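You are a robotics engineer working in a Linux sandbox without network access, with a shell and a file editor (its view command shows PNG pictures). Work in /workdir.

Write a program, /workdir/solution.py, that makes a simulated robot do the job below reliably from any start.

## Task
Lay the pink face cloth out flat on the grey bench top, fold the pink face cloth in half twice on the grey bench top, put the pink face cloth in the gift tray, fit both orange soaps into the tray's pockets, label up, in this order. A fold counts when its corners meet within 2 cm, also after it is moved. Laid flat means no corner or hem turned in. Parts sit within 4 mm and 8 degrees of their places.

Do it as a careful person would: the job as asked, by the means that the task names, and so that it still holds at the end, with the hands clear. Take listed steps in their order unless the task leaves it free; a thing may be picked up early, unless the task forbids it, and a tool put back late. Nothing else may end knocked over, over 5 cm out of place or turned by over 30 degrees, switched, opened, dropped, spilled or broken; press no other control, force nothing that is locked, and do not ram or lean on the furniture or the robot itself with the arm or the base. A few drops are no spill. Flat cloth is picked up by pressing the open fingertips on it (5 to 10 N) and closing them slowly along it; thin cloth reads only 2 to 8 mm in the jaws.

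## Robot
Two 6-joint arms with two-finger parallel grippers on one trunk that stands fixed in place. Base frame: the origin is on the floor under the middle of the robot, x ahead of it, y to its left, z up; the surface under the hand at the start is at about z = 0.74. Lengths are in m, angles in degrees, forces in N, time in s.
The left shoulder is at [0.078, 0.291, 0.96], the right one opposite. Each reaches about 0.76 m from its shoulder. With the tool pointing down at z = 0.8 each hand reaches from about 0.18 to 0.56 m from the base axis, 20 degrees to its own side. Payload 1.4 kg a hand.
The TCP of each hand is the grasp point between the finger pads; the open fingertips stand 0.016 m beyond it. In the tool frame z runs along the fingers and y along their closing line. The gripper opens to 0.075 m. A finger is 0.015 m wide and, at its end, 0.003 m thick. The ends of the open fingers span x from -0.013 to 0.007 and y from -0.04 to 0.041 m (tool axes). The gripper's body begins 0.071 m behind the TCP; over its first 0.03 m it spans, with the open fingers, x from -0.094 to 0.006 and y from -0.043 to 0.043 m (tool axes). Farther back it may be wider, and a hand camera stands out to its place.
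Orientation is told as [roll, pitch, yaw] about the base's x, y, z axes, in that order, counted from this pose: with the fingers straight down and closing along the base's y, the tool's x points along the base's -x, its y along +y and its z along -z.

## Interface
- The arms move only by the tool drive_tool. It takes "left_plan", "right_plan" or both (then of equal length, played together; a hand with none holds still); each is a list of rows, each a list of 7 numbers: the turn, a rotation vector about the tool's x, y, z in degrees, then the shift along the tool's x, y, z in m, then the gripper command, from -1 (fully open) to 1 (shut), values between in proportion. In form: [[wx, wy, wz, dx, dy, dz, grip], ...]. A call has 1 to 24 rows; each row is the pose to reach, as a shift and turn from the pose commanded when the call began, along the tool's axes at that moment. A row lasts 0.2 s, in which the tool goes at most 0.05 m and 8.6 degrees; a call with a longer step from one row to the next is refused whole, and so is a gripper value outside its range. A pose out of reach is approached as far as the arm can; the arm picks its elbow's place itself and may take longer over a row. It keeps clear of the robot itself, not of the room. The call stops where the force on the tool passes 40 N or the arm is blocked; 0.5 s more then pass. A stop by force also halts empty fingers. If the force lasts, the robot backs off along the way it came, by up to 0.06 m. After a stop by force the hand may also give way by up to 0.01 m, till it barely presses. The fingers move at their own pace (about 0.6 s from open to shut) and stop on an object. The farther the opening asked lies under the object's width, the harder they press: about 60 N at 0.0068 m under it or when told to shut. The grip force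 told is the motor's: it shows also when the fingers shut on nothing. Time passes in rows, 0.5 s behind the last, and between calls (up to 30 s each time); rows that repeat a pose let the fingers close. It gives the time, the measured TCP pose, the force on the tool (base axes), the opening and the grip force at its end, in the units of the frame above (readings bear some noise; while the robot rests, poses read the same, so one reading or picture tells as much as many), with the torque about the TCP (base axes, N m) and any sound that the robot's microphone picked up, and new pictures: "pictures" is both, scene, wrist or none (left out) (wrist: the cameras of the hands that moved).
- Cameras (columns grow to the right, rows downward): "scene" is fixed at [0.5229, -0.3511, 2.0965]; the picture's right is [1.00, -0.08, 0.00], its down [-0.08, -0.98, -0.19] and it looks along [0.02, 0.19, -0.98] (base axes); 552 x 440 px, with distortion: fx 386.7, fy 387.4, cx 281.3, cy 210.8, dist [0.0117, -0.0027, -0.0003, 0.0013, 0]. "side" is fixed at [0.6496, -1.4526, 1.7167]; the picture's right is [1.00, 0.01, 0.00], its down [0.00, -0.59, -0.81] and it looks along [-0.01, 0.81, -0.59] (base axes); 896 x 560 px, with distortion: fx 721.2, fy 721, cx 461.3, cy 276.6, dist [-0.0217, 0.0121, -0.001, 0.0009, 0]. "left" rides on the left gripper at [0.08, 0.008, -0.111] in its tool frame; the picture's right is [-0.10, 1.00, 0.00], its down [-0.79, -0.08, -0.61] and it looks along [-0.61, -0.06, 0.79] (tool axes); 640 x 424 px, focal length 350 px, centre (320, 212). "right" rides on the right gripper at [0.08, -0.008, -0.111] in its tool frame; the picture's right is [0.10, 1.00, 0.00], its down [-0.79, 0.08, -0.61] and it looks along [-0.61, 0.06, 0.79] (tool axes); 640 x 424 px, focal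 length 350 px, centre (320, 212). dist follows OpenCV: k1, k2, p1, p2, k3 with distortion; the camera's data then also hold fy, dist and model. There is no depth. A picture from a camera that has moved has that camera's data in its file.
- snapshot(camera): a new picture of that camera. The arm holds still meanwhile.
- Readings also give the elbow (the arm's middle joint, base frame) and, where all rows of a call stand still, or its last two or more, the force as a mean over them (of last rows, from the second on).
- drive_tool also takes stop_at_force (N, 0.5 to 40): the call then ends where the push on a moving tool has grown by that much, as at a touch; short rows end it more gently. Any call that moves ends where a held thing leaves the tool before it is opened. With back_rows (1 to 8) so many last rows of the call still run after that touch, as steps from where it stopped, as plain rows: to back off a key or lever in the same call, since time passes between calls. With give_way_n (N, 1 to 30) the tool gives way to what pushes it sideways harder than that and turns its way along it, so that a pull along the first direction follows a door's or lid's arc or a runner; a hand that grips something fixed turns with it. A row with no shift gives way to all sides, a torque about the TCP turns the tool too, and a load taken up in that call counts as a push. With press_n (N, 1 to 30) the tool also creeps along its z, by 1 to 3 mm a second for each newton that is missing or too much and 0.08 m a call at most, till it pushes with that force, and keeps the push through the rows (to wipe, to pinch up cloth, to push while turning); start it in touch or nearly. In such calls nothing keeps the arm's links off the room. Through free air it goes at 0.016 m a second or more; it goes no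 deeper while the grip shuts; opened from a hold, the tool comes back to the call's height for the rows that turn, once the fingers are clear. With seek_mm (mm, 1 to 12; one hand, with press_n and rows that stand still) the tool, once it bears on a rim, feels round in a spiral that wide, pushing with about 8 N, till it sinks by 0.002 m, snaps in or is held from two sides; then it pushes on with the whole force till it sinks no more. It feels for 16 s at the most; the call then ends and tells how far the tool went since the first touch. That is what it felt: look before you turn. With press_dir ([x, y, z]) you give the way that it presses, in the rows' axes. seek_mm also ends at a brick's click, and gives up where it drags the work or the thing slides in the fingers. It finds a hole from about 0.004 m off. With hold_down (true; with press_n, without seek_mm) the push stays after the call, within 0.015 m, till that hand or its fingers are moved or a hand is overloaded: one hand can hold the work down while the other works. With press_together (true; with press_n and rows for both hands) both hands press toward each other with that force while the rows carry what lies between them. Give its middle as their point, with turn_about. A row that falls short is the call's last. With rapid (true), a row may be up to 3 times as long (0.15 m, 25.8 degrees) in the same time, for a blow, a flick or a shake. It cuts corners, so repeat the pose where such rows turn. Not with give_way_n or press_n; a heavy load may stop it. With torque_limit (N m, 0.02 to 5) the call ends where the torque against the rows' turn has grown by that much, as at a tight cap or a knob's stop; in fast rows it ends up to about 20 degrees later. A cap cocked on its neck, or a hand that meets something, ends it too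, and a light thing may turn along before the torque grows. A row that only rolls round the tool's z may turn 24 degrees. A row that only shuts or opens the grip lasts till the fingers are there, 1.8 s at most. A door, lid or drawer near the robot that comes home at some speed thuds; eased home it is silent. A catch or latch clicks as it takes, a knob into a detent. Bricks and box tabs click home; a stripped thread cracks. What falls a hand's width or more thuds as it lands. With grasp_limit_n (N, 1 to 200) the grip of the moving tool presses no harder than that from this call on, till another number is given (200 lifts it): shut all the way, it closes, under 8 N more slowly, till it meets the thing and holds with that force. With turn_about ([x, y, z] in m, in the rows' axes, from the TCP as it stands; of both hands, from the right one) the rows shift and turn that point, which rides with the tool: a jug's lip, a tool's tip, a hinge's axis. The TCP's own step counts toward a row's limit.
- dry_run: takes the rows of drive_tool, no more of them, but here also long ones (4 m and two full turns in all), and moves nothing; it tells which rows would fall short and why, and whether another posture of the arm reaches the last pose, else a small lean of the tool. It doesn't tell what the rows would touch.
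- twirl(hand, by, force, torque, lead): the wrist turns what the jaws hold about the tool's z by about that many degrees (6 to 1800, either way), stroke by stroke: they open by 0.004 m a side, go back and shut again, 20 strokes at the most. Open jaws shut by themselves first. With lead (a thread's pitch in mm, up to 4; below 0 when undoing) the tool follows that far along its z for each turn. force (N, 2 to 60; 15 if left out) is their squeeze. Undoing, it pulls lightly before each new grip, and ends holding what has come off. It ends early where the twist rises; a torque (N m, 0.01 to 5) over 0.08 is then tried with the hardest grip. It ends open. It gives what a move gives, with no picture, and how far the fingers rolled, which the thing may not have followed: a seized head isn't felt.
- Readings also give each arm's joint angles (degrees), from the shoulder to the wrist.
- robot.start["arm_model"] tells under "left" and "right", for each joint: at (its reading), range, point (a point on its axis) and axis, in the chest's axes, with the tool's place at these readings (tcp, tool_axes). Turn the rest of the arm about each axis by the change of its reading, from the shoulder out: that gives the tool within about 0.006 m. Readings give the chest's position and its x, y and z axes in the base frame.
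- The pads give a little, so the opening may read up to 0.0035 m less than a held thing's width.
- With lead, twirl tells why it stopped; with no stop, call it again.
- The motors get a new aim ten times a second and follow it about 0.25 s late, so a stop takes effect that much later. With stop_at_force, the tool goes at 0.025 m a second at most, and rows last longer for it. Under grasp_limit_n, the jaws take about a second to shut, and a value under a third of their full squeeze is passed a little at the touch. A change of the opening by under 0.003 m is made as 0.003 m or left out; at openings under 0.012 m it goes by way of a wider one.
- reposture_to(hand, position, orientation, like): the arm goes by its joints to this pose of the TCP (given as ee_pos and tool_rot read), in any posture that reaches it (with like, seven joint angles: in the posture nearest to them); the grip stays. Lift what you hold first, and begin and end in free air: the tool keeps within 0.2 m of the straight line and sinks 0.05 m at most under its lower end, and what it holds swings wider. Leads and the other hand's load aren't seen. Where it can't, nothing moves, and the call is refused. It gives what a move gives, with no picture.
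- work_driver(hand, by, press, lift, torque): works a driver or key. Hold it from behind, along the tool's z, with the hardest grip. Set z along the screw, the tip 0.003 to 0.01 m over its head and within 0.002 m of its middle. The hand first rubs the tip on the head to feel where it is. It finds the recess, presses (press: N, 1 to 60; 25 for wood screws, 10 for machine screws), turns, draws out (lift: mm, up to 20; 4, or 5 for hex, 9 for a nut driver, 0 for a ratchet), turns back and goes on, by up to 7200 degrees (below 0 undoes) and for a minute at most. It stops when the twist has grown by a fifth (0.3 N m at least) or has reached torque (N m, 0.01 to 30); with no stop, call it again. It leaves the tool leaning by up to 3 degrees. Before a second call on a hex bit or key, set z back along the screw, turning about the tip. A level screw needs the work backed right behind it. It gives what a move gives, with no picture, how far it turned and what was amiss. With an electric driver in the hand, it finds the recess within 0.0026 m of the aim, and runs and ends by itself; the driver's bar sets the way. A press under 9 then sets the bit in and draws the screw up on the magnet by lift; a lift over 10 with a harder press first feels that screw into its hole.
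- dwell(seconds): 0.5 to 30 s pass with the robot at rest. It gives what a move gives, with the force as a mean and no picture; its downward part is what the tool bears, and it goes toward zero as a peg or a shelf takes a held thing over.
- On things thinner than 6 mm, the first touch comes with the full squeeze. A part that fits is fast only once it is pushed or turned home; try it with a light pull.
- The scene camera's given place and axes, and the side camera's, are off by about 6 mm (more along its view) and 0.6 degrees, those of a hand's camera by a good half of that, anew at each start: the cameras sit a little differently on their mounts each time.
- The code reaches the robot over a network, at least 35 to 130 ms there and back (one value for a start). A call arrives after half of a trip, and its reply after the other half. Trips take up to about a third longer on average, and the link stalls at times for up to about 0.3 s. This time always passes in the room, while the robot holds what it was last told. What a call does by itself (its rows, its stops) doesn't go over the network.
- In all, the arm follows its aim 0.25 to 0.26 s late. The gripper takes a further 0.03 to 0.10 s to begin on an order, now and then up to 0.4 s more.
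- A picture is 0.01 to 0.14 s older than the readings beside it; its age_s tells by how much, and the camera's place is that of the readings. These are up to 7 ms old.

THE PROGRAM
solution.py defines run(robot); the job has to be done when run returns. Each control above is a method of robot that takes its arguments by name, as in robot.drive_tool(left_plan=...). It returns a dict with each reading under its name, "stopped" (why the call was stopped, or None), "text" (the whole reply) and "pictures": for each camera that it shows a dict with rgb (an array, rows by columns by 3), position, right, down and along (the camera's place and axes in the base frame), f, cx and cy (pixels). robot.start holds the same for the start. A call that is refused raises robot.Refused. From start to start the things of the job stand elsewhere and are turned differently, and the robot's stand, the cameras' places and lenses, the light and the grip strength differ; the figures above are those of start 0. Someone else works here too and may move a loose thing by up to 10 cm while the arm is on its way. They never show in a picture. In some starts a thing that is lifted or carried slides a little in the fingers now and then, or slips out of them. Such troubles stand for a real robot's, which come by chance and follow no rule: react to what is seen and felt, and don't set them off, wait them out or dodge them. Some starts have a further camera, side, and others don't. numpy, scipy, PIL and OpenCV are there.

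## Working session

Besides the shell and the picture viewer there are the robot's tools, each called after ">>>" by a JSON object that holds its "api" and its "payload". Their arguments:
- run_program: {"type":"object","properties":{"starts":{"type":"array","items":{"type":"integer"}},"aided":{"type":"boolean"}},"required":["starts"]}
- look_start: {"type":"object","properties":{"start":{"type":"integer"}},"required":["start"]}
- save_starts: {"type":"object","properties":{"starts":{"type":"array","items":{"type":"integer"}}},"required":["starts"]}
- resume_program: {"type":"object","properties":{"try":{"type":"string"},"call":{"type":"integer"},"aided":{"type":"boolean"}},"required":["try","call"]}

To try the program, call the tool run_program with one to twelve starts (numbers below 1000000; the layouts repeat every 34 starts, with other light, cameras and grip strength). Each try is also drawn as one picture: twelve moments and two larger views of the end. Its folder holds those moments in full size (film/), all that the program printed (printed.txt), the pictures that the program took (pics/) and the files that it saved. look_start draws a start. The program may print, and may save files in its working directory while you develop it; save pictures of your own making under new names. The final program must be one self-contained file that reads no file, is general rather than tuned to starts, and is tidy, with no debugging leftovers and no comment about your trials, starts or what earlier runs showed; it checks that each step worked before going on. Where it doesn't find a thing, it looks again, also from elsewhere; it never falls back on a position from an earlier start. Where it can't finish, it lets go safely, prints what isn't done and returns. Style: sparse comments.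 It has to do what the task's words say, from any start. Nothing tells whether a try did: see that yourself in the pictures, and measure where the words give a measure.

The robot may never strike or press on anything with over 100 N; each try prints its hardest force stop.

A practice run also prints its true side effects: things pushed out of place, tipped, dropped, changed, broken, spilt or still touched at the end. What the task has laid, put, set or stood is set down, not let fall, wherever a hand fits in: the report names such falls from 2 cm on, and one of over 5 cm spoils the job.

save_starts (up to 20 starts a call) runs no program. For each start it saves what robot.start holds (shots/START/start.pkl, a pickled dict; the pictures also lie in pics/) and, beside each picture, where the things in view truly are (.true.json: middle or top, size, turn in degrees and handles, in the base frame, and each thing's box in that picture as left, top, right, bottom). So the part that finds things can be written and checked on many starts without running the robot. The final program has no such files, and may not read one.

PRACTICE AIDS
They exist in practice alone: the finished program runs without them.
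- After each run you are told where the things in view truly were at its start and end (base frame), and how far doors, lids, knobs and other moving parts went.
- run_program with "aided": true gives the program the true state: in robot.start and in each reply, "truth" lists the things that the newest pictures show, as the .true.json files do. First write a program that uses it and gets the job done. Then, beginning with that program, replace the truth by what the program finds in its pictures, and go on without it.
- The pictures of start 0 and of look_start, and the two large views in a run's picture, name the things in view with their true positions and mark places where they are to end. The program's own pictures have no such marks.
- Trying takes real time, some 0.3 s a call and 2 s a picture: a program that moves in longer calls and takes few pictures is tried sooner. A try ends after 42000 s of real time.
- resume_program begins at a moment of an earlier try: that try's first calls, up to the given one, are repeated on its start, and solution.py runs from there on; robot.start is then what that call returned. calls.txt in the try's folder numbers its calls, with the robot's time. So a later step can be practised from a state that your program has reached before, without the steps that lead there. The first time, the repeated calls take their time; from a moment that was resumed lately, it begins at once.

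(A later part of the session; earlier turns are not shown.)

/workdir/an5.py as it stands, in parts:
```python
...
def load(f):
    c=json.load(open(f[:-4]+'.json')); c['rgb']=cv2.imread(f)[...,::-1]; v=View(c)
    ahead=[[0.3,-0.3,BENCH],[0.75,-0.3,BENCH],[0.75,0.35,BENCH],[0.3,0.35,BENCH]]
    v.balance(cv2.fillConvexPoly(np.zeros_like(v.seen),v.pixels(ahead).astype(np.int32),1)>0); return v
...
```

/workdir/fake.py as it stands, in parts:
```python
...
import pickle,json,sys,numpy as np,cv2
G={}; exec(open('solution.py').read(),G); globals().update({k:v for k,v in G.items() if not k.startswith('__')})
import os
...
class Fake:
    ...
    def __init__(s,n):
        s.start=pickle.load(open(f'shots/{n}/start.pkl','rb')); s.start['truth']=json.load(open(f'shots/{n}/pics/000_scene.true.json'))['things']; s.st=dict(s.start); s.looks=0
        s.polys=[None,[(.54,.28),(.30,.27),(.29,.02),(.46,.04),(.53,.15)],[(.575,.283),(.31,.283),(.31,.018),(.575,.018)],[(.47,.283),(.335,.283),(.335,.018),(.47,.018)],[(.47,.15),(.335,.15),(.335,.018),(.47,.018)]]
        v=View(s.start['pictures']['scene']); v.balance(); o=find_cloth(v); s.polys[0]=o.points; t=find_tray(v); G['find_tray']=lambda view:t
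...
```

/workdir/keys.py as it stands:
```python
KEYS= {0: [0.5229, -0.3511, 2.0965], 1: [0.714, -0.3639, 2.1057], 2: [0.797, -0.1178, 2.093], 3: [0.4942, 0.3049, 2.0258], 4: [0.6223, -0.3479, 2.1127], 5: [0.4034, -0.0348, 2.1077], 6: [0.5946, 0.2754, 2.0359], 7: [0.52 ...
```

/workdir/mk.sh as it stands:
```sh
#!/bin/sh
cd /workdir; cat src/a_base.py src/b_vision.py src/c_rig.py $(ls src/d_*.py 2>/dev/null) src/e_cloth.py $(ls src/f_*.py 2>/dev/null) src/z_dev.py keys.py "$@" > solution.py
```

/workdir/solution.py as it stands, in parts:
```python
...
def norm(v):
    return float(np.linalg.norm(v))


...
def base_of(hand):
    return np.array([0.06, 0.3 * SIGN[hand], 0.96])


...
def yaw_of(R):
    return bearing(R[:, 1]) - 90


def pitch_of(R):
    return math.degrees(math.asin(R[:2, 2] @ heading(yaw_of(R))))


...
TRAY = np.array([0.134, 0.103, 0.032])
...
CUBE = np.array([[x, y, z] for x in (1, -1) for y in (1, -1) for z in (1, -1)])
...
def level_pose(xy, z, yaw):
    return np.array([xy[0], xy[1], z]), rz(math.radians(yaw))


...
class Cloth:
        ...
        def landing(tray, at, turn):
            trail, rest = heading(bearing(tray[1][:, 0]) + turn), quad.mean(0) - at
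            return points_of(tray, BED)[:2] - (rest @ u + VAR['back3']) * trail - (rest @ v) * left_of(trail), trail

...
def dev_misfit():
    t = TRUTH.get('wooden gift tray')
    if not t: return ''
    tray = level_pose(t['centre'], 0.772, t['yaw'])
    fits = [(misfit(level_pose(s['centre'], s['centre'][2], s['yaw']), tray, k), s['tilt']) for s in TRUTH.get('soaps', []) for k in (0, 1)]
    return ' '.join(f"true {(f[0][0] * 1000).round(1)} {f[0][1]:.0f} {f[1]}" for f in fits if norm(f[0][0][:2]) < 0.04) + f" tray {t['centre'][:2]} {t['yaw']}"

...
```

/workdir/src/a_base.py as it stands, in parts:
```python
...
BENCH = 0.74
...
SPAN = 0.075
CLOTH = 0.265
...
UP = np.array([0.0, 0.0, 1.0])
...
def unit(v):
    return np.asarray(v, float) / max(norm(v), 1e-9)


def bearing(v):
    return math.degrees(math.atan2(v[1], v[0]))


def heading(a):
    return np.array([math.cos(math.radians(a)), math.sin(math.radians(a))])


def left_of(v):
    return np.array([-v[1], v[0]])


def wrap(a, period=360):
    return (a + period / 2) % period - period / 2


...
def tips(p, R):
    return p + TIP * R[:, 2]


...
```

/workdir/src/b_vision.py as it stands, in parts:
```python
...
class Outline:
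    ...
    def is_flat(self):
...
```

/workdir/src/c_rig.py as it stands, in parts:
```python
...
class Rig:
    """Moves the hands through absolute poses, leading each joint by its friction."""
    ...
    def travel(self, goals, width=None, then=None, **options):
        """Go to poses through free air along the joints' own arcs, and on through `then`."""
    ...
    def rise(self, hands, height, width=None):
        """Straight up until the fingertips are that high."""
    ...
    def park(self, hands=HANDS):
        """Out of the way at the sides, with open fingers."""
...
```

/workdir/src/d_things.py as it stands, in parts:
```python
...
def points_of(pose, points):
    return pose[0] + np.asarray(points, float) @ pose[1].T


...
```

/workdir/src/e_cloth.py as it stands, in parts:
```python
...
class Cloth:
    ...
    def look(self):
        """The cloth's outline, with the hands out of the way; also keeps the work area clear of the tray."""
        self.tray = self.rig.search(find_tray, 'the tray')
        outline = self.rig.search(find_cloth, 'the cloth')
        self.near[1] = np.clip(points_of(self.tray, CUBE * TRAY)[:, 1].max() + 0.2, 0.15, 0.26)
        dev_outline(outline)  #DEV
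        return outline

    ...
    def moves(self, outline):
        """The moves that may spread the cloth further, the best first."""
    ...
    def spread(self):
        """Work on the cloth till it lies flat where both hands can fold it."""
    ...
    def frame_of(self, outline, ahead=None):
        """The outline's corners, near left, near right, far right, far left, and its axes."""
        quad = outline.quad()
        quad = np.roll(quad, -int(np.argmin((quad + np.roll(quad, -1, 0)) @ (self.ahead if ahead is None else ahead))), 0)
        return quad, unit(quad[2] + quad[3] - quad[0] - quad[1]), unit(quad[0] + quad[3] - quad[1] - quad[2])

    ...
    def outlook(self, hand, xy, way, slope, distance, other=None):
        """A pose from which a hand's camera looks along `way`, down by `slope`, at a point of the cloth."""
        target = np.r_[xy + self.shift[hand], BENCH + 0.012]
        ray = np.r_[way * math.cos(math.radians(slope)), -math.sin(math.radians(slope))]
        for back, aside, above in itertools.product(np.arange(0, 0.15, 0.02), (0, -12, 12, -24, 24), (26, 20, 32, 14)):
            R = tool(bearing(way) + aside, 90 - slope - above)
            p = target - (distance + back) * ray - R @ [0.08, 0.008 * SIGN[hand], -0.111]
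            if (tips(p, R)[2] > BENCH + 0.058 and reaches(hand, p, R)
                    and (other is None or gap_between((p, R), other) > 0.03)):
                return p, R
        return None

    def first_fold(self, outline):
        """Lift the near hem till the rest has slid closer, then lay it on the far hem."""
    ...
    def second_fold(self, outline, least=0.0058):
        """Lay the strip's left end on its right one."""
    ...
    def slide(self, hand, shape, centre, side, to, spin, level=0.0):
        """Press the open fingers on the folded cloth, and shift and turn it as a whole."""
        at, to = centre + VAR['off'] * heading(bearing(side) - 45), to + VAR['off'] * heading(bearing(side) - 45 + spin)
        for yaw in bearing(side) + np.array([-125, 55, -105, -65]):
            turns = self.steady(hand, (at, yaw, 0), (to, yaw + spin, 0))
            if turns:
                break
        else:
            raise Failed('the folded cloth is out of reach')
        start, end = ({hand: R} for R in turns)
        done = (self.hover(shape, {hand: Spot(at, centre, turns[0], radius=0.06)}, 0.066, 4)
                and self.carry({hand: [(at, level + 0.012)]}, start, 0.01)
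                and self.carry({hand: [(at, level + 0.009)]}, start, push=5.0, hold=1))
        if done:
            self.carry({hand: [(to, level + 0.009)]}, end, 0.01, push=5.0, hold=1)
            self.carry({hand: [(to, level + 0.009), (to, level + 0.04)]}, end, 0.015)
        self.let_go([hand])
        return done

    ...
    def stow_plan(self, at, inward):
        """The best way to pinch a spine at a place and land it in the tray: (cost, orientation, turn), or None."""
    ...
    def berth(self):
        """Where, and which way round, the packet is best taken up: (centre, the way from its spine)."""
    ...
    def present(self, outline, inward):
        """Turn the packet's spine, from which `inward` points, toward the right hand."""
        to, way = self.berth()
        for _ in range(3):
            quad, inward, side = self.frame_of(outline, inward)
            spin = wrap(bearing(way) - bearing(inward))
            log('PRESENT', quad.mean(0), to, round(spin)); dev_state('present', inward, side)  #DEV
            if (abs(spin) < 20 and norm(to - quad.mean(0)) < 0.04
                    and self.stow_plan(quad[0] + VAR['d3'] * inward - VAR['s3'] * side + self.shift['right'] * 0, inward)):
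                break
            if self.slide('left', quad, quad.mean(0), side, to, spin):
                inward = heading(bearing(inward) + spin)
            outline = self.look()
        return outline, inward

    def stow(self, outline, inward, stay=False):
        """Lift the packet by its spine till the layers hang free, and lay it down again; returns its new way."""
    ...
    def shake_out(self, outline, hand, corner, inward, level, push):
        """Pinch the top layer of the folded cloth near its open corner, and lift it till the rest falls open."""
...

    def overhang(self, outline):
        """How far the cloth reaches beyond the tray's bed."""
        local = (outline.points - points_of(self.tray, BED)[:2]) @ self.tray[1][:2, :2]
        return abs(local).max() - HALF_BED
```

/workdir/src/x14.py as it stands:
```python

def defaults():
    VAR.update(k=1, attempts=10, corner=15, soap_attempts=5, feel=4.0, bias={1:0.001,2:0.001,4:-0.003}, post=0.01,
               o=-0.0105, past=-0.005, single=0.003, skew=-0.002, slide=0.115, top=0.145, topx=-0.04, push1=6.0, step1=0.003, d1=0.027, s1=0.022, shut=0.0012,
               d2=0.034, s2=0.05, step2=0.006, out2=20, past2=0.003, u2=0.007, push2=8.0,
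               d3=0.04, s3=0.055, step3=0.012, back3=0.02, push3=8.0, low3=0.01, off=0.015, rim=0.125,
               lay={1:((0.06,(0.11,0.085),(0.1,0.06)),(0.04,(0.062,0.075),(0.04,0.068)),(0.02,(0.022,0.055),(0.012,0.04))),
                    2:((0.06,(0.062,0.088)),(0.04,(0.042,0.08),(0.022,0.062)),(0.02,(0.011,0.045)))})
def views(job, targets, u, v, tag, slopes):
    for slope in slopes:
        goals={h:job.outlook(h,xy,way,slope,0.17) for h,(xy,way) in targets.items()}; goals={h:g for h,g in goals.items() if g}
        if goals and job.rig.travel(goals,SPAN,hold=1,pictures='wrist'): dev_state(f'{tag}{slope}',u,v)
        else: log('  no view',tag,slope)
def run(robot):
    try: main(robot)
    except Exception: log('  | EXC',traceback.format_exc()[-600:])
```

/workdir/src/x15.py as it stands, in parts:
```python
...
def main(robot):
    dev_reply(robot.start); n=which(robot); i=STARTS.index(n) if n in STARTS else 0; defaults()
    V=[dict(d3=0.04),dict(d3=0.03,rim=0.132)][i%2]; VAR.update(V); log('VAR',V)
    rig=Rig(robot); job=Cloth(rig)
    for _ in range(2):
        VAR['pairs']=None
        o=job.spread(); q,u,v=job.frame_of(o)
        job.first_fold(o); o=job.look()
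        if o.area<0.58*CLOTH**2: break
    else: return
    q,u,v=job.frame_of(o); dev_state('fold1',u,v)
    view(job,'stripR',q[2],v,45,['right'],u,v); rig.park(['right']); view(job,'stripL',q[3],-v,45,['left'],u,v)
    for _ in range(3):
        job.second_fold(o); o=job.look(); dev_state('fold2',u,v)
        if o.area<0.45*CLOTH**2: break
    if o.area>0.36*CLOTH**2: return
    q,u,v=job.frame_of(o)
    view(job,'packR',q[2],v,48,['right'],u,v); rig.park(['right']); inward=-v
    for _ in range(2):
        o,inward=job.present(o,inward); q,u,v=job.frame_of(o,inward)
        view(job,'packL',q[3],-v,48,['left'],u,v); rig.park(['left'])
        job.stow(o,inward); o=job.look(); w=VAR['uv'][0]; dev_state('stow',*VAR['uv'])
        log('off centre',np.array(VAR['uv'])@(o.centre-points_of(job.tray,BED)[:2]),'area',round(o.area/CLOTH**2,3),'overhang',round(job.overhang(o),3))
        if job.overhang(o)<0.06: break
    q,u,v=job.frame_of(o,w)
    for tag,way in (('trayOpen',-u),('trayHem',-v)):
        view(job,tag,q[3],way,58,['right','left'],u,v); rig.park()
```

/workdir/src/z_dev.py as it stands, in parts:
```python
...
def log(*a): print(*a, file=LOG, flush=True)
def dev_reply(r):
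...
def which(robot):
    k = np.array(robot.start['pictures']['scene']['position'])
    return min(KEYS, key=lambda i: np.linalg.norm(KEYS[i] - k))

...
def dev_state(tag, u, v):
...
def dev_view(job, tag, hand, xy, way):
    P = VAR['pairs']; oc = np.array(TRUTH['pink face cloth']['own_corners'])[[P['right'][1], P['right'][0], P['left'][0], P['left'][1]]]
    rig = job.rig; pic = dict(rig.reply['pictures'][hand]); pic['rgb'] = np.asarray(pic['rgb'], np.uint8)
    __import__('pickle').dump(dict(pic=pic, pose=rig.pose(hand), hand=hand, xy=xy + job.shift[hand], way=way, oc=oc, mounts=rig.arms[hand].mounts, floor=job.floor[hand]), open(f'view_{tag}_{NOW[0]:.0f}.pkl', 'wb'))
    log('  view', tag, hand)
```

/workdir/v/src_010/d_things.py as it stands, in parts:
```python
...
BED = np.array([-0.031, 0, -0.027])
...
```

```bash
cd /workdir; python3 -c "
exec('import numpy as np\n'+open('keys.py').read()); print(sorted(KEYS))"; python3 - <<'E'
s=open('src/e_cloth.py').read()
s=s.replace("""(0, -12, 12, -24, 24), (26, 20, 32, 14)):""","""(0, -12, 12, -24, 24), (20, 26, 14, 32)):""").replace("tips(p, R)[2] > BENCH + 0.058 and","tips(p, R)[2] > BENCH + 0.05 and")
s=s.replace("np.array([-125, 55, -105, -65])","np.array([-125, 55, -105, -65, -35, 145])").replace(" + self.shift['right'] * 0","")
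open('src/e_cloth.py','w').write(s)
s=open('src/x14.py').read()
s=s.replace("rim=0.125,","gap=0.03, travel=0.108, end3=0.014, butt=0,"); open('src/x14.py','w').write(s)
E
cat > src/x27.py <<'E'
STARTS=[0,1,6,7,11,13,14,16,17,20,21,23]
def view(job,tag,xy,way,slopes,hands):
    for slope in slopes:
        for h in hands:
            for off in (0,-15,15):
                g=job.outlook(h,xy,heading(bearing(way)+off),slope,0.16)
                if g and job.rig.travel({h:(g[0]+0.04*UP,g[1])},SPAN,then={h:[(*g,None)]},hold=1,pictures='wrist'):
                    dev_view(job,tag,h,xy,way); job.rig.rise([h],0.1); return h
    log('  no view',tag)
def main(robot):
    dev_reply(robot.start); n=which(robot); i=STARTS.index(n) if n in STARTS else 0; defaults()
    V=dict(travel=[0.1,0.115][i%2],end3=[0.012,0.02][i//2%2],attempts=8); VAR.update(V); log('VAR',V)
    rig=Rig(robot); job=Cloth(rig)
    for _ in range(2):
        VAR['pairs']=None
        o=job.spread(); q,u,v=job.frame_of(o)
        job.first_fold(o); o=job.look()
        if o.area<0.58*CLOTH**2: break
    else: return
    q,u,v=job.frame_of(o); dev_state('fold1',u,v)
    for k in range(3):
        job.second_fold(o,0.0058 if k<2 else 0.003); o=job.look(); dev_state('fold2',u,v)
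        if o.area<0.45*CLOTH**2: break
    if o.area>0.37*CLOTH**2: return
    q,u,v=job.frame_of(o)
    view(job,'packR',q[2],v,(28,36,45),['right']); rig.park(['right']); inward=-v
    o,inward=job.present(o,inward); q,u,v=job.frame_of(o,inward)
    view(job,'packL',q[3],-v,(28,36,45),['left']); rig.park(['left'])
    if NOW[0]<350:
        job.stow(o,inward,True); o=job.look(); q,u,v=job.frame_of(o,inward); dev_state('stow',u,v)
        view(job,'packL',q[3],-v,(28,36,45),['left']); rig.park(['left'])
    T=[dict(gap=0.03,travel=0.108),dict(gap=0.012,butt=0.027,travel=0.108),dict(gap=-0.012,travel=0.082)][i%3]; VAR.update(T); log('VAR',T)
    for _ in range(2):
        o,inward=job.present(o,inward)
        w=job.stow(o,inward); o=job.look(); dev_state('stow',w,left_of(w))
        log('off centre',np.array([w,left_of(w)])@(o.centre-points_of(job.tray,BED)[:2]),'area',round(o.area/CLOTH**2,3),'overhang',round(job.overhang(o),3))
        if job.overhang(o)<0.06: break
    else: return
    q,u,v=job.frame_of(o,w); side=left_of(w)
    view(job,'tray',q[3],-side,(52,62),['right','left']); rig.park()
    if NOW[0]>540: return
    rel=o.points-points_of(job.tray,BED)[:2]
    move=(HALF_BED+[0.012,0.006,0.006][i%3]-np.percentile(rel@w,93))*w+(HALF_BED+0.012-np.percentile(rel@side,93))*side
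    log('CORNER',move.round(3),job.tray[0].round(3))
    try: job.slide('right',q,q.mean(0),v,q.mean(0)+move,wrap(bearing(w)-bearing(u)),0.005)
    except Failed as e: log('NOTE',e)
    o=job.look(); dev_state('square',w,side); log('  tray now',job.tray[0].round(3))
    q,u,v=job.frame_of(o,w)
    if NOW[0]>520: return
    lv,push=[(0.014,0),(0.009,0),(0.004,4)][i//4]
    job.shake_out(o,'right',q[3],unit(-u-v),job.floor['right']+0.005+lv,push); VAR['pairs']=None
    for _ in range(3):
        o=job.look()
        if NOW[0]>520 or o.is_flat() or job.overhang(o)<0.06: return
        move,*d=next(job.moves(o)); move(o,*d)
    job.look()
E
./mk.sh src/x14.py src/x27.py; time SEQ="[2,3,4,4]" python3 fake.py 0; grep -E "EXC|berths|plan|view|NOTE|Error" -A0 log.txt; grep EXC -A8 log.txt; rm -f view_*.pkl
```

```text
[0, 1, 2, 3, 4, 5, 6, 7, 8, 9, 10, 11, 12, 13, 14, 15, 16, 17, 18, 19, 20, 21, 22, 23, 24, 25, 26, 27, 28, 29, 30, 31, 32, 33]
0 450.5999999999996
NOTE again
--
NOTE again
--
  view packR right
  berths [(32, [0.39, 0.04], 15), (0, [0.39, 0.04], 32), (16, [0.41, 0.04], 15), (0, [0.41, 0.05], 32), (20, [0.43, 0.06], 15), (0, [0.43, 0.05], 32)]
--
  view packL left
--
  plan 12 180 90 12
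--
NOTE again
--
  view packL left
--
  berths [(30, [0.39, 0.04], 15), (0, [0.39, 0.04], 32), (10, [0.41, 0.04], 15), (0, [0.41, 0.05], 32), (6, [0.43, 0.06], 15), (0, [0.43, 0.05], 32)]
--
  plan 6 180 90 6
--
NOTE again
--
  berths [(30, [0.39, 0.04], 15), (0, [0.39, 0.04], 32), (10, [0.41, 0.04], 15), (0, [0.41, 0.05], 32), (6, [0.43, 0.06], 15), (0, [0.43, 0.05], 32)]
--
  plan 6 180 90 6
--
NOTE again
real	0m7.754s
user	0m6.768s
sys	0m0.694s
```

```bash
cd /workdir; cat > bt.py <<'E'
import pickle,time,sys,numpy as np
G={}; exec(open('solution.py').read(),G); globals().update({k:v for k,v in G.items() if not k.startswith('__')})
defaults()
for n in range(34):
    st=pickle.load(open(f'shots/{n}/start.pkl','rb')); import json
    t=[t for t in json.load(open(f'shots/{n}/pics/000_scene.true.json'))['things'] if t['name']=='wooden gift tray'][0]
    job=Cloth(None); job.tray=level_pose(t['centre'],0.772,t['yaw']); job.near[1]=np.clip(points_of(job.tray, CUBE * TRAY)[:, 1].max() + 0.2, 0.15, 0.26)
    t0=time.time()
    try:
        c,w=job.berth(); dt=time.time()-t0; p=job.stow_plan(c-0.028*w+0.012*left_of(w),w)
        end,trail=job.landing(job.tray,p[2],(0.1,-0.012)); b=end-base_of('right')[:2]
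        print(n,t['centre'][:2],c.round(2),round(bearing(w)),'cost',round(p[0]),'side',round(wrap(yaw_of(p[1])-bearing(w))),'pitch',round(pitch_of(p[1])),'trail',round(bearing(trail)),'rel',round(wrap(bearing(trail)-bearing(b))),'r',round(norm(b),2),f'{dt:.1f}s')
    except Exception as e: print(n,repr(e))
E
python3 bt.py
```

```text
0 [0.521, -0.184] [0.39 0.05] 32 cost 0 side -90 pitch 0 trail 61 rel 51 r 0.47 0.1s
1 [0.406, -0.315] [0.39 0.04] 32 cost 0 side -90 pitch 0 trail 96 rel 99 r 0.33 0.1s
2 [0.54, -0.198] [0.39 0.04] 32 cost 4 side -90 pitch 4 trail 79 rel 71 r 0.5 0.2s
3 [0.475, -0.211] [0.39 0.05] 32 cost 0 side -90 pitch 0 trail 44 rel 31 r 0.42 0.1s
4 [0.444, -0.238] [0.39 0.04] 32 cost 0 side -90 pitch 0 trail 101 rel 92 r 0.38 0.1s
5 [0.547, -0.215] [0.39 0.04] 32 cost 0 side -90 pitch 0 trail 71 rel 61 r 0.48 0.2s
6 [0.459, -0.257] [0.43 0.04] 32 cost 0 side 90 pitch 0 trail -77 rel -88 r 0.44 0.1s
7 [0.499, -0.31] [0.39 0.04] 32 cost 0 side -90 pitch 0 trail 64 rel 65 r 0.43 0.2s
8 [0.452, -0.33] [0.39 0.04] 32 cost 0 side -90 pitch 0 trail 69 rel 79 r 0.4 0.1s
9 [0.527, -0.076] [0.39 0.08] 32 cost 14 side -90 pitch 0 trail 34 rel 7 r 0.51 0.2s
10 [0.534, -0.204] [0.39 0.04] 32 cost 0 side -90 pitch 0 trail 40 rel 27 r 0.48 0.1s
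11 [0.495, -0.323] [0.39 0.04] 32 cost 0 side -90 pitch 0 trail 12 rel 10 r 0.39 0.1s
12 [0.431, -0.242] [0.39 0.04] 32 cost 0 side -90 pitch 0 trail 103 rel 95 r 0.36 0.1s
13 [0.527, -0.177] [0.39 0.04] 32 cost 4 side -90 pitch 0 trail 11 rel -9 r 0.46 0.2s
14 [0.578, -0.39] [0.39 0.04] 32 cost 8 side -90 pitch 6 trail 45 rel 59 r 0.52 0.1s
15 [0.446, -0.144] [0.39 0.13] 32 cost 2 side -90 pitch -2 trail 73 rel 50 r 0.41 0.1s
16 [0.502, -0.452] [0.39 0.04] 32 cost 0 side -90 pitch 0 trail 22 rel 40 r 0.46 0.0s
17 [0.513, -0.35] [0.39 0.04] 32 cost 0 side -90 pitch 0 trail 3 rel 8 r 0.45 0.2s
18 [0.61, 0.133] [0.39 0.04] 32 cost 80 side -90 pitch 0 trail 137 rel 99 r 0.69 0.2s
19 [0.488, -0.251] [0.39 0.04] 32 cost 0 side -90 pitch 0 trail 72 rel 73 r 0.4 0.1s
20 [0.473, -0.296] [0.39 0.04] 32 cost 0 side -90 pitch 0 trail 90 rel 90 r 0.4 0.1s
21 [0.495, -0.313] [0.39 0.04] 32 cost 0 side -90 pitch 0 trail 72 rel 74 r 0.42 0.2s
22 [0.459, -0.32] [0.39 0.04] 32 cost 0 side -90 pitch 0 trail 54 rel 62 r 0.4 0.1s
23 [0.523, -0.386] [0.39 0.04] 32 cost 0 side -90 pitch 0 trail 43 rel 53 r 0.46 0.1s
24 [0.487, -0.13] [0.39 0.09] 32 cost 3 side -90 pitch 0 trail 16 rel -7 r 0.46 0.2s
25 [0.463, -0.247] [0.39 0.04] 32 cost 0 side -90 pitch 0 trail 94 rel 91 r 0.42 0.1s
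26 [0.422, -0.36] [0.39 0.04] 32 cost 0 side -90 pitch 0 trail 76 rel 96 r 0.36 0.1s
27 [0.458, -0.272] [0.39 0.04] 32 cost 0 side -90 pitch 0 trail 67 rel 62 r 0.39 0.1s
28 [0.558, -0.226] [0.39 0.04] 32 cost 1 side -90 pitch 0 trail 16 rel 10 r 0.47 0.2s
29 [0.42, -0.436] [0.39 0.04] 32 cost 0 side -90 pitch 0 trail 0 rel 25 r 0.36 0.1s
30 [0.452, -0.372] [0.39 0.04] 32 cost 0 side -90 pitch 0 trail 13 rel 28 r 0.38 0.1s
31 [0.458, -0.142] [0.39 0.13] 32 cost 0 side -90 pitch 0 trail 74 rel 52 r 0.42 0.1s
32 [0.481, -0.244] [0.39 0.04] 32 cost 0 side -90 pitch 0 trail 72 rel 69 r 0.43 0.1s
33 [0.445, -0.273] [0.39 0.04] 32 cost 0 side -90 pitch 0 trail 61 rel 56 r 0.37 0.0s
```

>>> {"api": "run_program", "payload": {"starts": [0,1,6,7,11,13,14,16,17,20,21,23], "aided": true}}

```text
start 0: the program ran to its end; ended at 455 s after 314 calls; force stops 0; side effects: none; picture: runs/040_start0/film.png
truly, at the start (base frame, m): pink face cloth middle [0.621, 0.231, 0.757], its own corners [[0.614, 0.257, 0.742], [0.493, 0.218, 0.745], [0.547, 0.137, 0.75], [0.703, 0.164, 0.743]], 41% lying open; grey bench top top [0.595, -0.13, 0.74], turned -90.0 degrees; gift tray top [0.548, -0.199, 0.745], turned 151.0 degrees; wooden gift tray middle [0.521, -0.184, 0.756], turned 151.0 degrees; lemongrass guest soap middle [0.28, -0.236, 0.754], turned -98.0 degrees; lemongrass guest soap middle [0.269, -0.313, 0.754], turned -98.0 degrees; white soap tray middle [0.275, -0.274, 0.744], turned -98.0 degrees
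truly, at the end (base frame, m): pink face cloth middle [0.378, 0.165, 0.748], its own corners [[0.261, 0.049, 0.743], [0.268, 0.294, 0.747], [0.4, 0.204, 0.743], [0.419, 0.101, 0.743]], 66% lying open; grey bench top top [0.595, -0.13, 0.74], turned -90.0 degrees; gift tray top [0.547, -0.202, 0.745], turned 150.0 degrees; wooden gift tray middle [0.52, -0.186, 0.756], turned 150.0 degrees; lemongrass guest soap middle [0.28, -0.236, 0.754], turned -98.0 degrees; lemongrass guest soap middle [0.269, -0.313, 0.754], turned -98.0 degrees; white soap tray middle [0.275, -0.274, 0.744], turned -98.0 degrees

start 1: the program ran to its end; ended at 209 s after 127 calls; force stops 0; side effects: none; picture: runs/040_start1/film.png
truly, at the start (base frame, m): pink face cloth middle [0.524, 0.221, 0.757], its own corners [[0.512, 0.242, 0.743], [0.402, 0.179, 0.75], [0.48, 0.116, 0.748], [0.617, 0.178, 0.743]], 40% lying open; grey bench top top [0.545, -0.18, 0.74], turned -90.0 degrees; gift tray top [0.403, -0.285, 0.745], turned -84.0 degrees; wooden gift tray middle [0.406, -0.315, 0.756], turned -84.0 degrees; lemongrass guest soap middle [0.24, -0.281, 0.754], turned -90.0 degrees; lemongrass guest soap middle [0.24, -0.359, 0.754], turned -90.0 degrees; white soap tray middle [0.24, -0.32, 0.744], turned -90.0 degrees
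truly, at the end (base frame, m): pink face cloth middle [0.437, 0.172, 0.746], its own corners [[0.51, 0.335, 0.745], [0.445, 0.265, 0.75], [0.371, 0.01, 0.766], [0.576, 0.077, 0.743]], 74% lying open; grey bench top top [0.545, -0.18, 0.74], turned -90.0 degrees; gift tray top [0.403, -0.285, 0.745], turned -84.0 degrees; wooden gift tray middle [0.406, -0.315, 0.756], turned -84.0 degrees; lemongrass guest soap middle [0.24, -0.281, 0.754], turned -90.0 degrees; lemongrass guest soap middle [0.24, -0.359, 0.754], turned -90.0 degrees; white soap tray middle [0.24, -0.32, 0.744], turned -90.0 degrees

start 6: the program ran to its end; ended at 481 s after 323 calls; force stops 0; side effects: none; picture: runs/040_start6/film.png
truly, at the start (base frame, m): pink face cloth middle [0.563, 0.284, 0.758], its own corners [[0.553, 0.309, 0.742], [0.437, 0.252, 0.745], [0.486, 0.219, 0.762], [0.647, 0.232, 0.743]], 38% lying open; grey bench top top [0.545, -0.18, 0.74], turned -90.0 degrees; gift tray top [0.489, -0.25, 0.745], turned -167.0 degrees; wooden gift tray middle [0.459, -0.257, 0.756], turned -167.0 degrees; lemongrass guest soap middle [0.235, -0.226, 0.754], turned -102.0 degrees; lemongrass guest soap middle [0.219, -0.302, 0.754], turned -102.0 degrees; white soap tray middle [0.227, -0.264, 0.744], turned -102.0 degrees
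truly, at the end (base frame, m): pink face cloth middle [0.516, -0.243, 0.759], its own corners [[0.554, -0.154, 0.766], [0.573, -0.181, 0.778], [0.57, -0.175, 0.748], [0.544, -0.176, 0.748]], 28% lying open; grey bench top top [0.545, -0.18, 0.74], turned -90.0 degrees; gift tray top [0.491, -0.25, 0.745], turned -167.0 degrees; wooden gift tray middle [0.46, -0.257, 0.756], turned -167.0 degrees; lemongrass guest soap middle [0.235, -0.226, 0.754], turned -102.0 degrees; lemongrass guest soap middle [0.219, -0.302, 0.754], turned -102.0 degrees; white soap tray middle [0.227, -0.264, 0.744], turned -102.0 degrees

start 7: the program ran to its end; ended at 354 s after 243 calls; force stops 0; side effects: none; picture: runs/040_start7/film.png
truly, at the start (base frame, m): pink face cloth middle [0.592, 0.236, 0.757], its own corners [[0.582, 0.262, 0.743], [0.467, 0.206, 0.746], [0.527, 0.141, 0.753], [0.682, 0.186, 0.743]], 40% lying open; grey bench top top [0.545, -0.13, 0.74], turned -90.0 degrees; gift tray top [0.512, -0.282, 0.745], turned -116.0 degrees; wooden gift tray middle [0.499, -0.31, 0.756], turned -116.0 degrees; lemongrass guest soap middle [0.248, -0.222, 0.754], turned -95.0 degrees; lemongrass guest soap middle [0.241, -0.3, 0.754], turned -95.0 degrees; white soap tray middle [0.244, -0.261, 0.744], turned -95.0 degrees
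truly, at the end (base frame, m): pink face cloth middle [0.503, -0.265, 0.758], its own corners [[0.452, -0.189, 0.758], [0.481, -0.165, 0.752], [0.474, -0.177, 0.748], [0.485, -0.205, 0.747]], 28% lying open; grey bench top top [0.545, -0.13, 0.74], turned -90.0 degrees; gift tray top [0.512, -0.282, 0.745], turned -116.0 degrees; wooden gift tray middle [0.499, -0.31, 0.756], turned -116.0 degrees; lemongrass guest soap middle [0.248, -0.222, 0.754], turned -95.0 degrees; lemongrass guest soap middle [0.241, -0.3, 0.754], turned -95.0 degrees; white soap tray middle [0.244, -0.261, 0.744], turned -95.0 degrees

start 11: the program ran to its end; ended at 448 s after 332 calls; force stops 1, the hardest at 40 N; side effects: none; picture: runs/040_start11/film.png
truly, at the start (base frame, m): pink face cloth middle [0.587, 0.236, 0.757], its own corners [[0.582, 0.262, 0.743], [0.458, 0.246, 0.749], [0.508, 0.158, 0.747], [0.655, 0.157, 0.743]], 40% lying open; grey bench top top [0.595, -0.18, 0.74], turned -90.0 degrees; gift tray top [0.488, -0.293, 0.745], turned -78.0 degrees; wooden gift tray middle [0.495, -0.323, 0.756], turned -78.0 degrees; lemongrass guest soap middle [0.3, -0.281, 0.754], turned -99.0 degrees; lemongrass guest soap middle [0.289, -0.358, 0.754], turned -99.0 degrees; white soap tray middle [0.295, -0.319, 0.744], turned -99.0 degrees
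truly, at the end (base frame, m): pink face cloth middle [0.353, 0.26, 0.753], its own corners [[0.343, 0.092, 0.753], [0.339, 0.346, 0.766], [0.387, 0.294, 0.743], [0.299, 0.327, 0.759]], 34% lying open; grey bench top top [0.595, -0.18, 0.74], turned -90.0 degrees; gift tray top [0.488, -0.293, 0.745], turned -78.0 degrees; wooden gift tray middle [0.495, -0.323, 0.756], turned -78.0 degrees; lemongrass guest soap middle [0.3, -0.281, 0.754], turned -99.0 degrees; lemongrass guest soap middle [0.289, -0.358, 0.754], turned -99.0 degrees; white soap tray middle [0.295, -0.319, 0.744], turned -99.0 degrees

start 13: the program ran to its end; ended at 531 s after 372 calls; force stops 0; side effects: none; picture: runs/040_start13/film.png
truly, at the start (base frame, m): pink face cloth middle [0.623, 0.338, 0.757], its own corners [[0.614, 0.366, 0.743], [0.495, 0.32, 0.747], [0.549, 0.249, 0.746], [0.71, 0.28, 0.743]], 41% lying open; grey bench top top [0.645, -0.13, 0.74], turned -90.0 degrees; gift tray top [0.522, -0.146, 0.745], turned -79.0 degrees; wooden gift tray middle [0.527, -0.177, 0.756], turned -79.0 degrees; lemongrass guest soap middle [0.336, -0.182, 0.754], turned -106.0 degrees; lemongrass guest soap middle [0.314, -0.257, 0.754], turned -106.0 degrees; white soap tray middle [0.325, -0.219, 0.744], turned -106.0 degrees
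truly, at the end (base frame, m): pink face cloth middle [0.457, 0.255, 0.75], its own corners [[0.342, 0.193, 0.753], [0.384, 0.241, 0.771], [0.496, 0.383, 0.75], [0.408, 0.372, 0.744]], 45% lying open; grey bench top top [0.645, -0.13, 0.74], turned -90.0 degrees; gift tray top [0.522, -0.146, 0.745], turned -79.0 degrees; wooden gift tray middle [0.527, -0.177, 0.756], turned -79.0 degrees; lemongrass guest soap middle [0.336, -0.182, 0.754], turned -106.0 degrees; lemongrass guest soap middle [0.314, -0.257, 0.754], turned -106.0 degrees; white soap tray middle [0.325, -0.219, 0.744], turned -106.0 degrees

start 14: the program ran to its end; ended at 451 s after 305 calls; force stops 0; side effects: none; picture: runs/040_start14/film.png
truly, at the start (base frame, m): pink face cloth middle [0.64, 0.214, 0.755], its own corners [[0.641, 0.245, 0.742], [0.519, 0.257, 0.746], [0.534, 0.127, 0.743], [0.698, 0.119, 0.743]], 48% lying open; grey bench top top [0.645, -0.23, 0.74], turned -90.0 degrees; gift tray top [0.6, -0.412, 0.745], turned 135.0 degrees; wooden gift tray middle [0.578, -0.39, 0.756], turned 135.0 degrees; lemongrass guest soap middle [0.33, -0.295, 0.754], turned -91.0 degrees; lemongrass guest soap middle [0.328, -0.373, 0.754], turned -91.0 degrees; white soap tray middle [0.329, -0.334, 0.744], turned -91.0 degrees
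truly, at the end (base frame, m): pink face cloth middle [0.41, 0.163, 0.748], its own corners [[0.333, 0.037, 0.746], [0.406, 0.205, 0.752], [0.572, 0.237, 0.744], [0.388, 0.106, 0.743]], 62% lying open; grey bench top top [0.645, -0.23, 0.74], turned -90.0 degrees; gift tray top [0.6, -0.412, 0.745], turned 135.0 degrees; wooden gift tray middle [0.578, -0.39, 0.756], turned 135.0 degrees; lemongrass guest soap middle [0.33, -0.295, 0.754], turned -91.0 degrees; lemongrass guest soap middle [0.328, -0.373, 0.754], turned -91.0 degrees; white soap tray middle [0.329, -0.334, 0.744], turned -91.0 degrees

start 16: the program ran to its end; ended at 472 s after 335 calls; force stops 0; side effects: none; picture: runs/040_start16/film.png
truly, at the start (base frame, m): pink face cloth middle [0.574, 0.228, 0.759], its own corners [[0.565, 0.249, 0.743], [0.452, 0.186, 0.745], [0.502, 0.161, 0.762], [0.665, 0.179, 0.744]], 36% lying open; grey bench top top [0.595, -0.23, 0.74], turned -90.0 degrees; gift tray top [0.531, -0.44, 0.745], turned -158.0 degrees; wooden gift tray middle [0.502, -0.452, 0.756], turned -158.0 degrees; lemongrass guest soap middle [0.29, -0.331, 0.754], turned -90.0 degrees; lemongrass guest soap middle [0.29, -0.409, 0.754], turned -90.0 degrees; white soap tray middle [0.29, -0.37, 0.744], turned -90.0 degrees
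truly, at the end (base frame, m): pink face cloth middle [0.395, 0.145, 0.751], its own corners [[0.308, 0.003, 0.749], [0.369, 0.149, 0.743], [0.548, 0.233, 0.745], [0.376, 0.111, 0.743]], 54% lying open; grey bench top top [0.595, -0.23, 0.74], turned -90.0 degrees; gift tray top [0.531, -0.44, 0.745], turned -158.0 degrees; wooden gift tray middle [0.502, -0.452, 0.756], turned -158.0 degrees; lemongrass guest soap middle [0.29, -0.331, 0.754], turned -90.0 degrees; lemongrass guest soap middle [0.29, -0.409, 0.754], turned -90.0 degrees; white soap tray middle [0.29, -0.37, 0.744], turned -90.0 degrees

start 17: the program ran to its end; ended at 306 s after 236 calls; force stops 0; side effects: none; picture: runs/040_start17/film.png
truly, at the start (base frame, m): pink face cloth middle [0.605, 0.187, 0.758], its own corners [[0.597, 0.212, 0.743], [0.477, 0.178, 0.745], [0.516, 0.142, 0.761], [0.68, 0.114, 0.743]], 38% lying open; grey bench top top [0.595, -0.23, 0.74], turned -90.0 degrees; gift tray top [0.544, -0.348, 0.745], turned -177.0 degrees; wooden gift tray middle [0.513, -0.35, 0.756], turned -177.0 degrees; lemongrass guest soap middle [0.294, -0.308, 0.754], turned -85.0 degrees; lemongrass guest soap middle [0.301, -0.386, 0.754], turned -85.0 degrees; white soap tray middle [0.297, -0.347, 0.744], turned -85.0 degrees
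truly, at the end (base frame, m): pink face cloth middle [0.601, -0.358, 0.765], its own corners [[0.679, -0.313, 0.775], [0.687, -0.343, 0.77], [0.675, -0.342, 0.754], [0.609, -0.294, 0.748]], 27% lying open; grey bench top top [0.595, -0.23, 0.74], turned -90.0 degrees; gift tray top [0.544, -0.348, 0.745], turned -177.0 degrees; wooden gift tray middle [0.514, -0.35, 0.756], turned -177.0 degrees; lemongrass guest soap middle [0.294, -0.308, 0.754], turned -85.0 degrees; lemongrass guest soap middle [0.301, -0.386, 0.754], turned -85.0 degrees; white soap tray middle [0.297, -0.347, 0.744], turned -85.0 degrees

start 20: the program ran to its end; ended at 449 s after 302 calls; force stops 0; side effects: none; picture: runs/040_start20/film.png
truly, at the start (base frame, m): pink face cloth middle [0.581, 0.247, 0.755], its own corners [[0.58, 0.279, 0.742], [0.459, 0.284, 0.748], [0.482, 0.154, 0.743], [0.641, 0.157, 0.743]], 47% lying open; grey bench top top [0.595, -0.18, 0.74], turned -90.0 degrees; gift tray top [0.473, -0.265, 0.745], turned -90.0 degrees; wooden gift tray middle [0.473, -0.296, 0.756], turned -90.0 degrees; lemongrass guest soap middle [0.282, -0.262, 0.754], turned -102.0 degrees; lemongrass guest soap middle [0.266, -0.338, 0.754], turned -102.0 degrees; white soap tray middle [0.274, -0.3, 0.744], turned -102.0 degrees
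truly, at the end (base frame, m): pink face cloth middle [0.409, 0.188, 0.746], its own corners [[0.33, 0.016, 0.751], [0.29, 0.232, 0.744], [0.475, 0.361, 0.744], [0.57, 0.112, 0.745]], 82% lying open; grey bench top top [0.595, -0.18, 0.74], turned -90.0 degrees; gift tray top [0.473, -0.265, 0.745], turned -90.0 degrees; wooden gift tray middle [0.473, -0.296, 0.756], turned -90.0 degrees; lemongrass guest soap middle [0.282, -0.262, 0.754], turned -102.0 degrees; lemongrass guest soap middle [0.266, -0.338, 0.754], turned -102.0 degrees; white soap tray middle [0.274, -0.3, 0.744], turned -102.0 degrees

start 21: the program ran to its end; ended at 511 s after 367 calls; force stops 0; side effects: none; picture: runs/040_start21/film.png
truly, at the start (base frame, m): pink face cloth middle [0.557, 0.273, 0.755], its own corners [[0.559, 0.304, 0.742], [0.438, 0.312, 0.748], [0.453, 0.185, 0.743], [0.614, 0.181, 0.743]], 47% lying open; grey bench top top [0.545, -0.13, 0.74], turned -90.0 degrees; gift tray top [0.505, -0.283, 0.745], turned -108.0 degrees; wooden gift tray middle [0.495, -0.313, 0.756], turned -108.0 degrees; lemongrass guest soap middle [0.234, -0.212, 0.754], turned -89.0 degrees; lemongrass guest soap middle [0.236, -0.29, 0.754], turned -89.0 degrees; white soap tray middle [0.235, -0.251, 0.744], turned -89.0 degrees
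truly, at the end (base frame, m): pink face cloth middle [0.485, 0.212, 0.752], its own corners [[0.502, 0.317, 0.77], [0.49, 0.327, 0.743], [0.373, 0.127, 0.743], [0.359, 0.193, 0.745]], 43% lying open; grey bench top top [0.545, -0.13, 0.74], turned -90.0 degrees; gift tray top [0.505, -0.283, 0.745], turned -108.0 degrees; wooden gift tray middle [0.495, -0.313, 0.756], turned -108.0 degrees; lemongrass guest soap middle [0.234, -0.212, 0.754], turned -89.0 degrees; lemongrass guest soap middle [0.236, -0.29, 0.754], turned -89.0 degrees; white soap tray middle [0.235, -0.251, 0.744], turned -89.0 degrees

start 23: the program ran to its end; ended at 463 s after 322 calls; force stops 0; side effects: none; picture: runs/040_start23/film.png
truly, at the start (base frame, m): pink face cloth middle [0.656, 0.208, 0.756], its own corners [[0.648, 0.233, 0.743], [0.528, 0.194, 0.746], [0.586, 0.108, 0.744], [0.743, 0.146, 0.743]], 42% lying open; grey bench top top [0.595, -0.23, 0.74], turned -90.0 degrees; gift tray top [0.546, -0.365, 0.745], turned -137.0 degrees; wooden gift tray middle [0.523, -0.386, 0.756], turned -137.0 degrees; lemongrass guest soap middle [0.285, -0.326, 0.754], turned -90.0 degrees; lemongrass guest soap middle [0.285, -0.404, 0.754], turned -90.0 degrees; white soap tray middle [0.285, -0.365, 0.744], turned -90.0 degrees
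truly, at the end (base frame, m): pink face cloth middle [0.357, 0.188, 0.758], its own corners [[0.288, 0.258, 0.75], [0.276, 0.079, 0.745], [0.398, 0.184, 0.747], [0.47, 0.156, 0.743]], 33% lying open; grey bench top top [0.595, -0.23, 0.74], turned -90.0 degrees; gift tray top [0.546, -0.365, 0.745], turned -137.0 degrees; wooden gift tray middle [0.523, -0.386, 0.756], turned -137.0 degrees; lemongrass guest soap middle [0.285, -0.326, 0.754], turned -90.0 degrees; lemongrass guest soap middle [0.285, -0.404, 0.754], turned -90.0 degrees; white soap tray middle [0.285, -0.365, 0.744], turned -90.0 degrees
```

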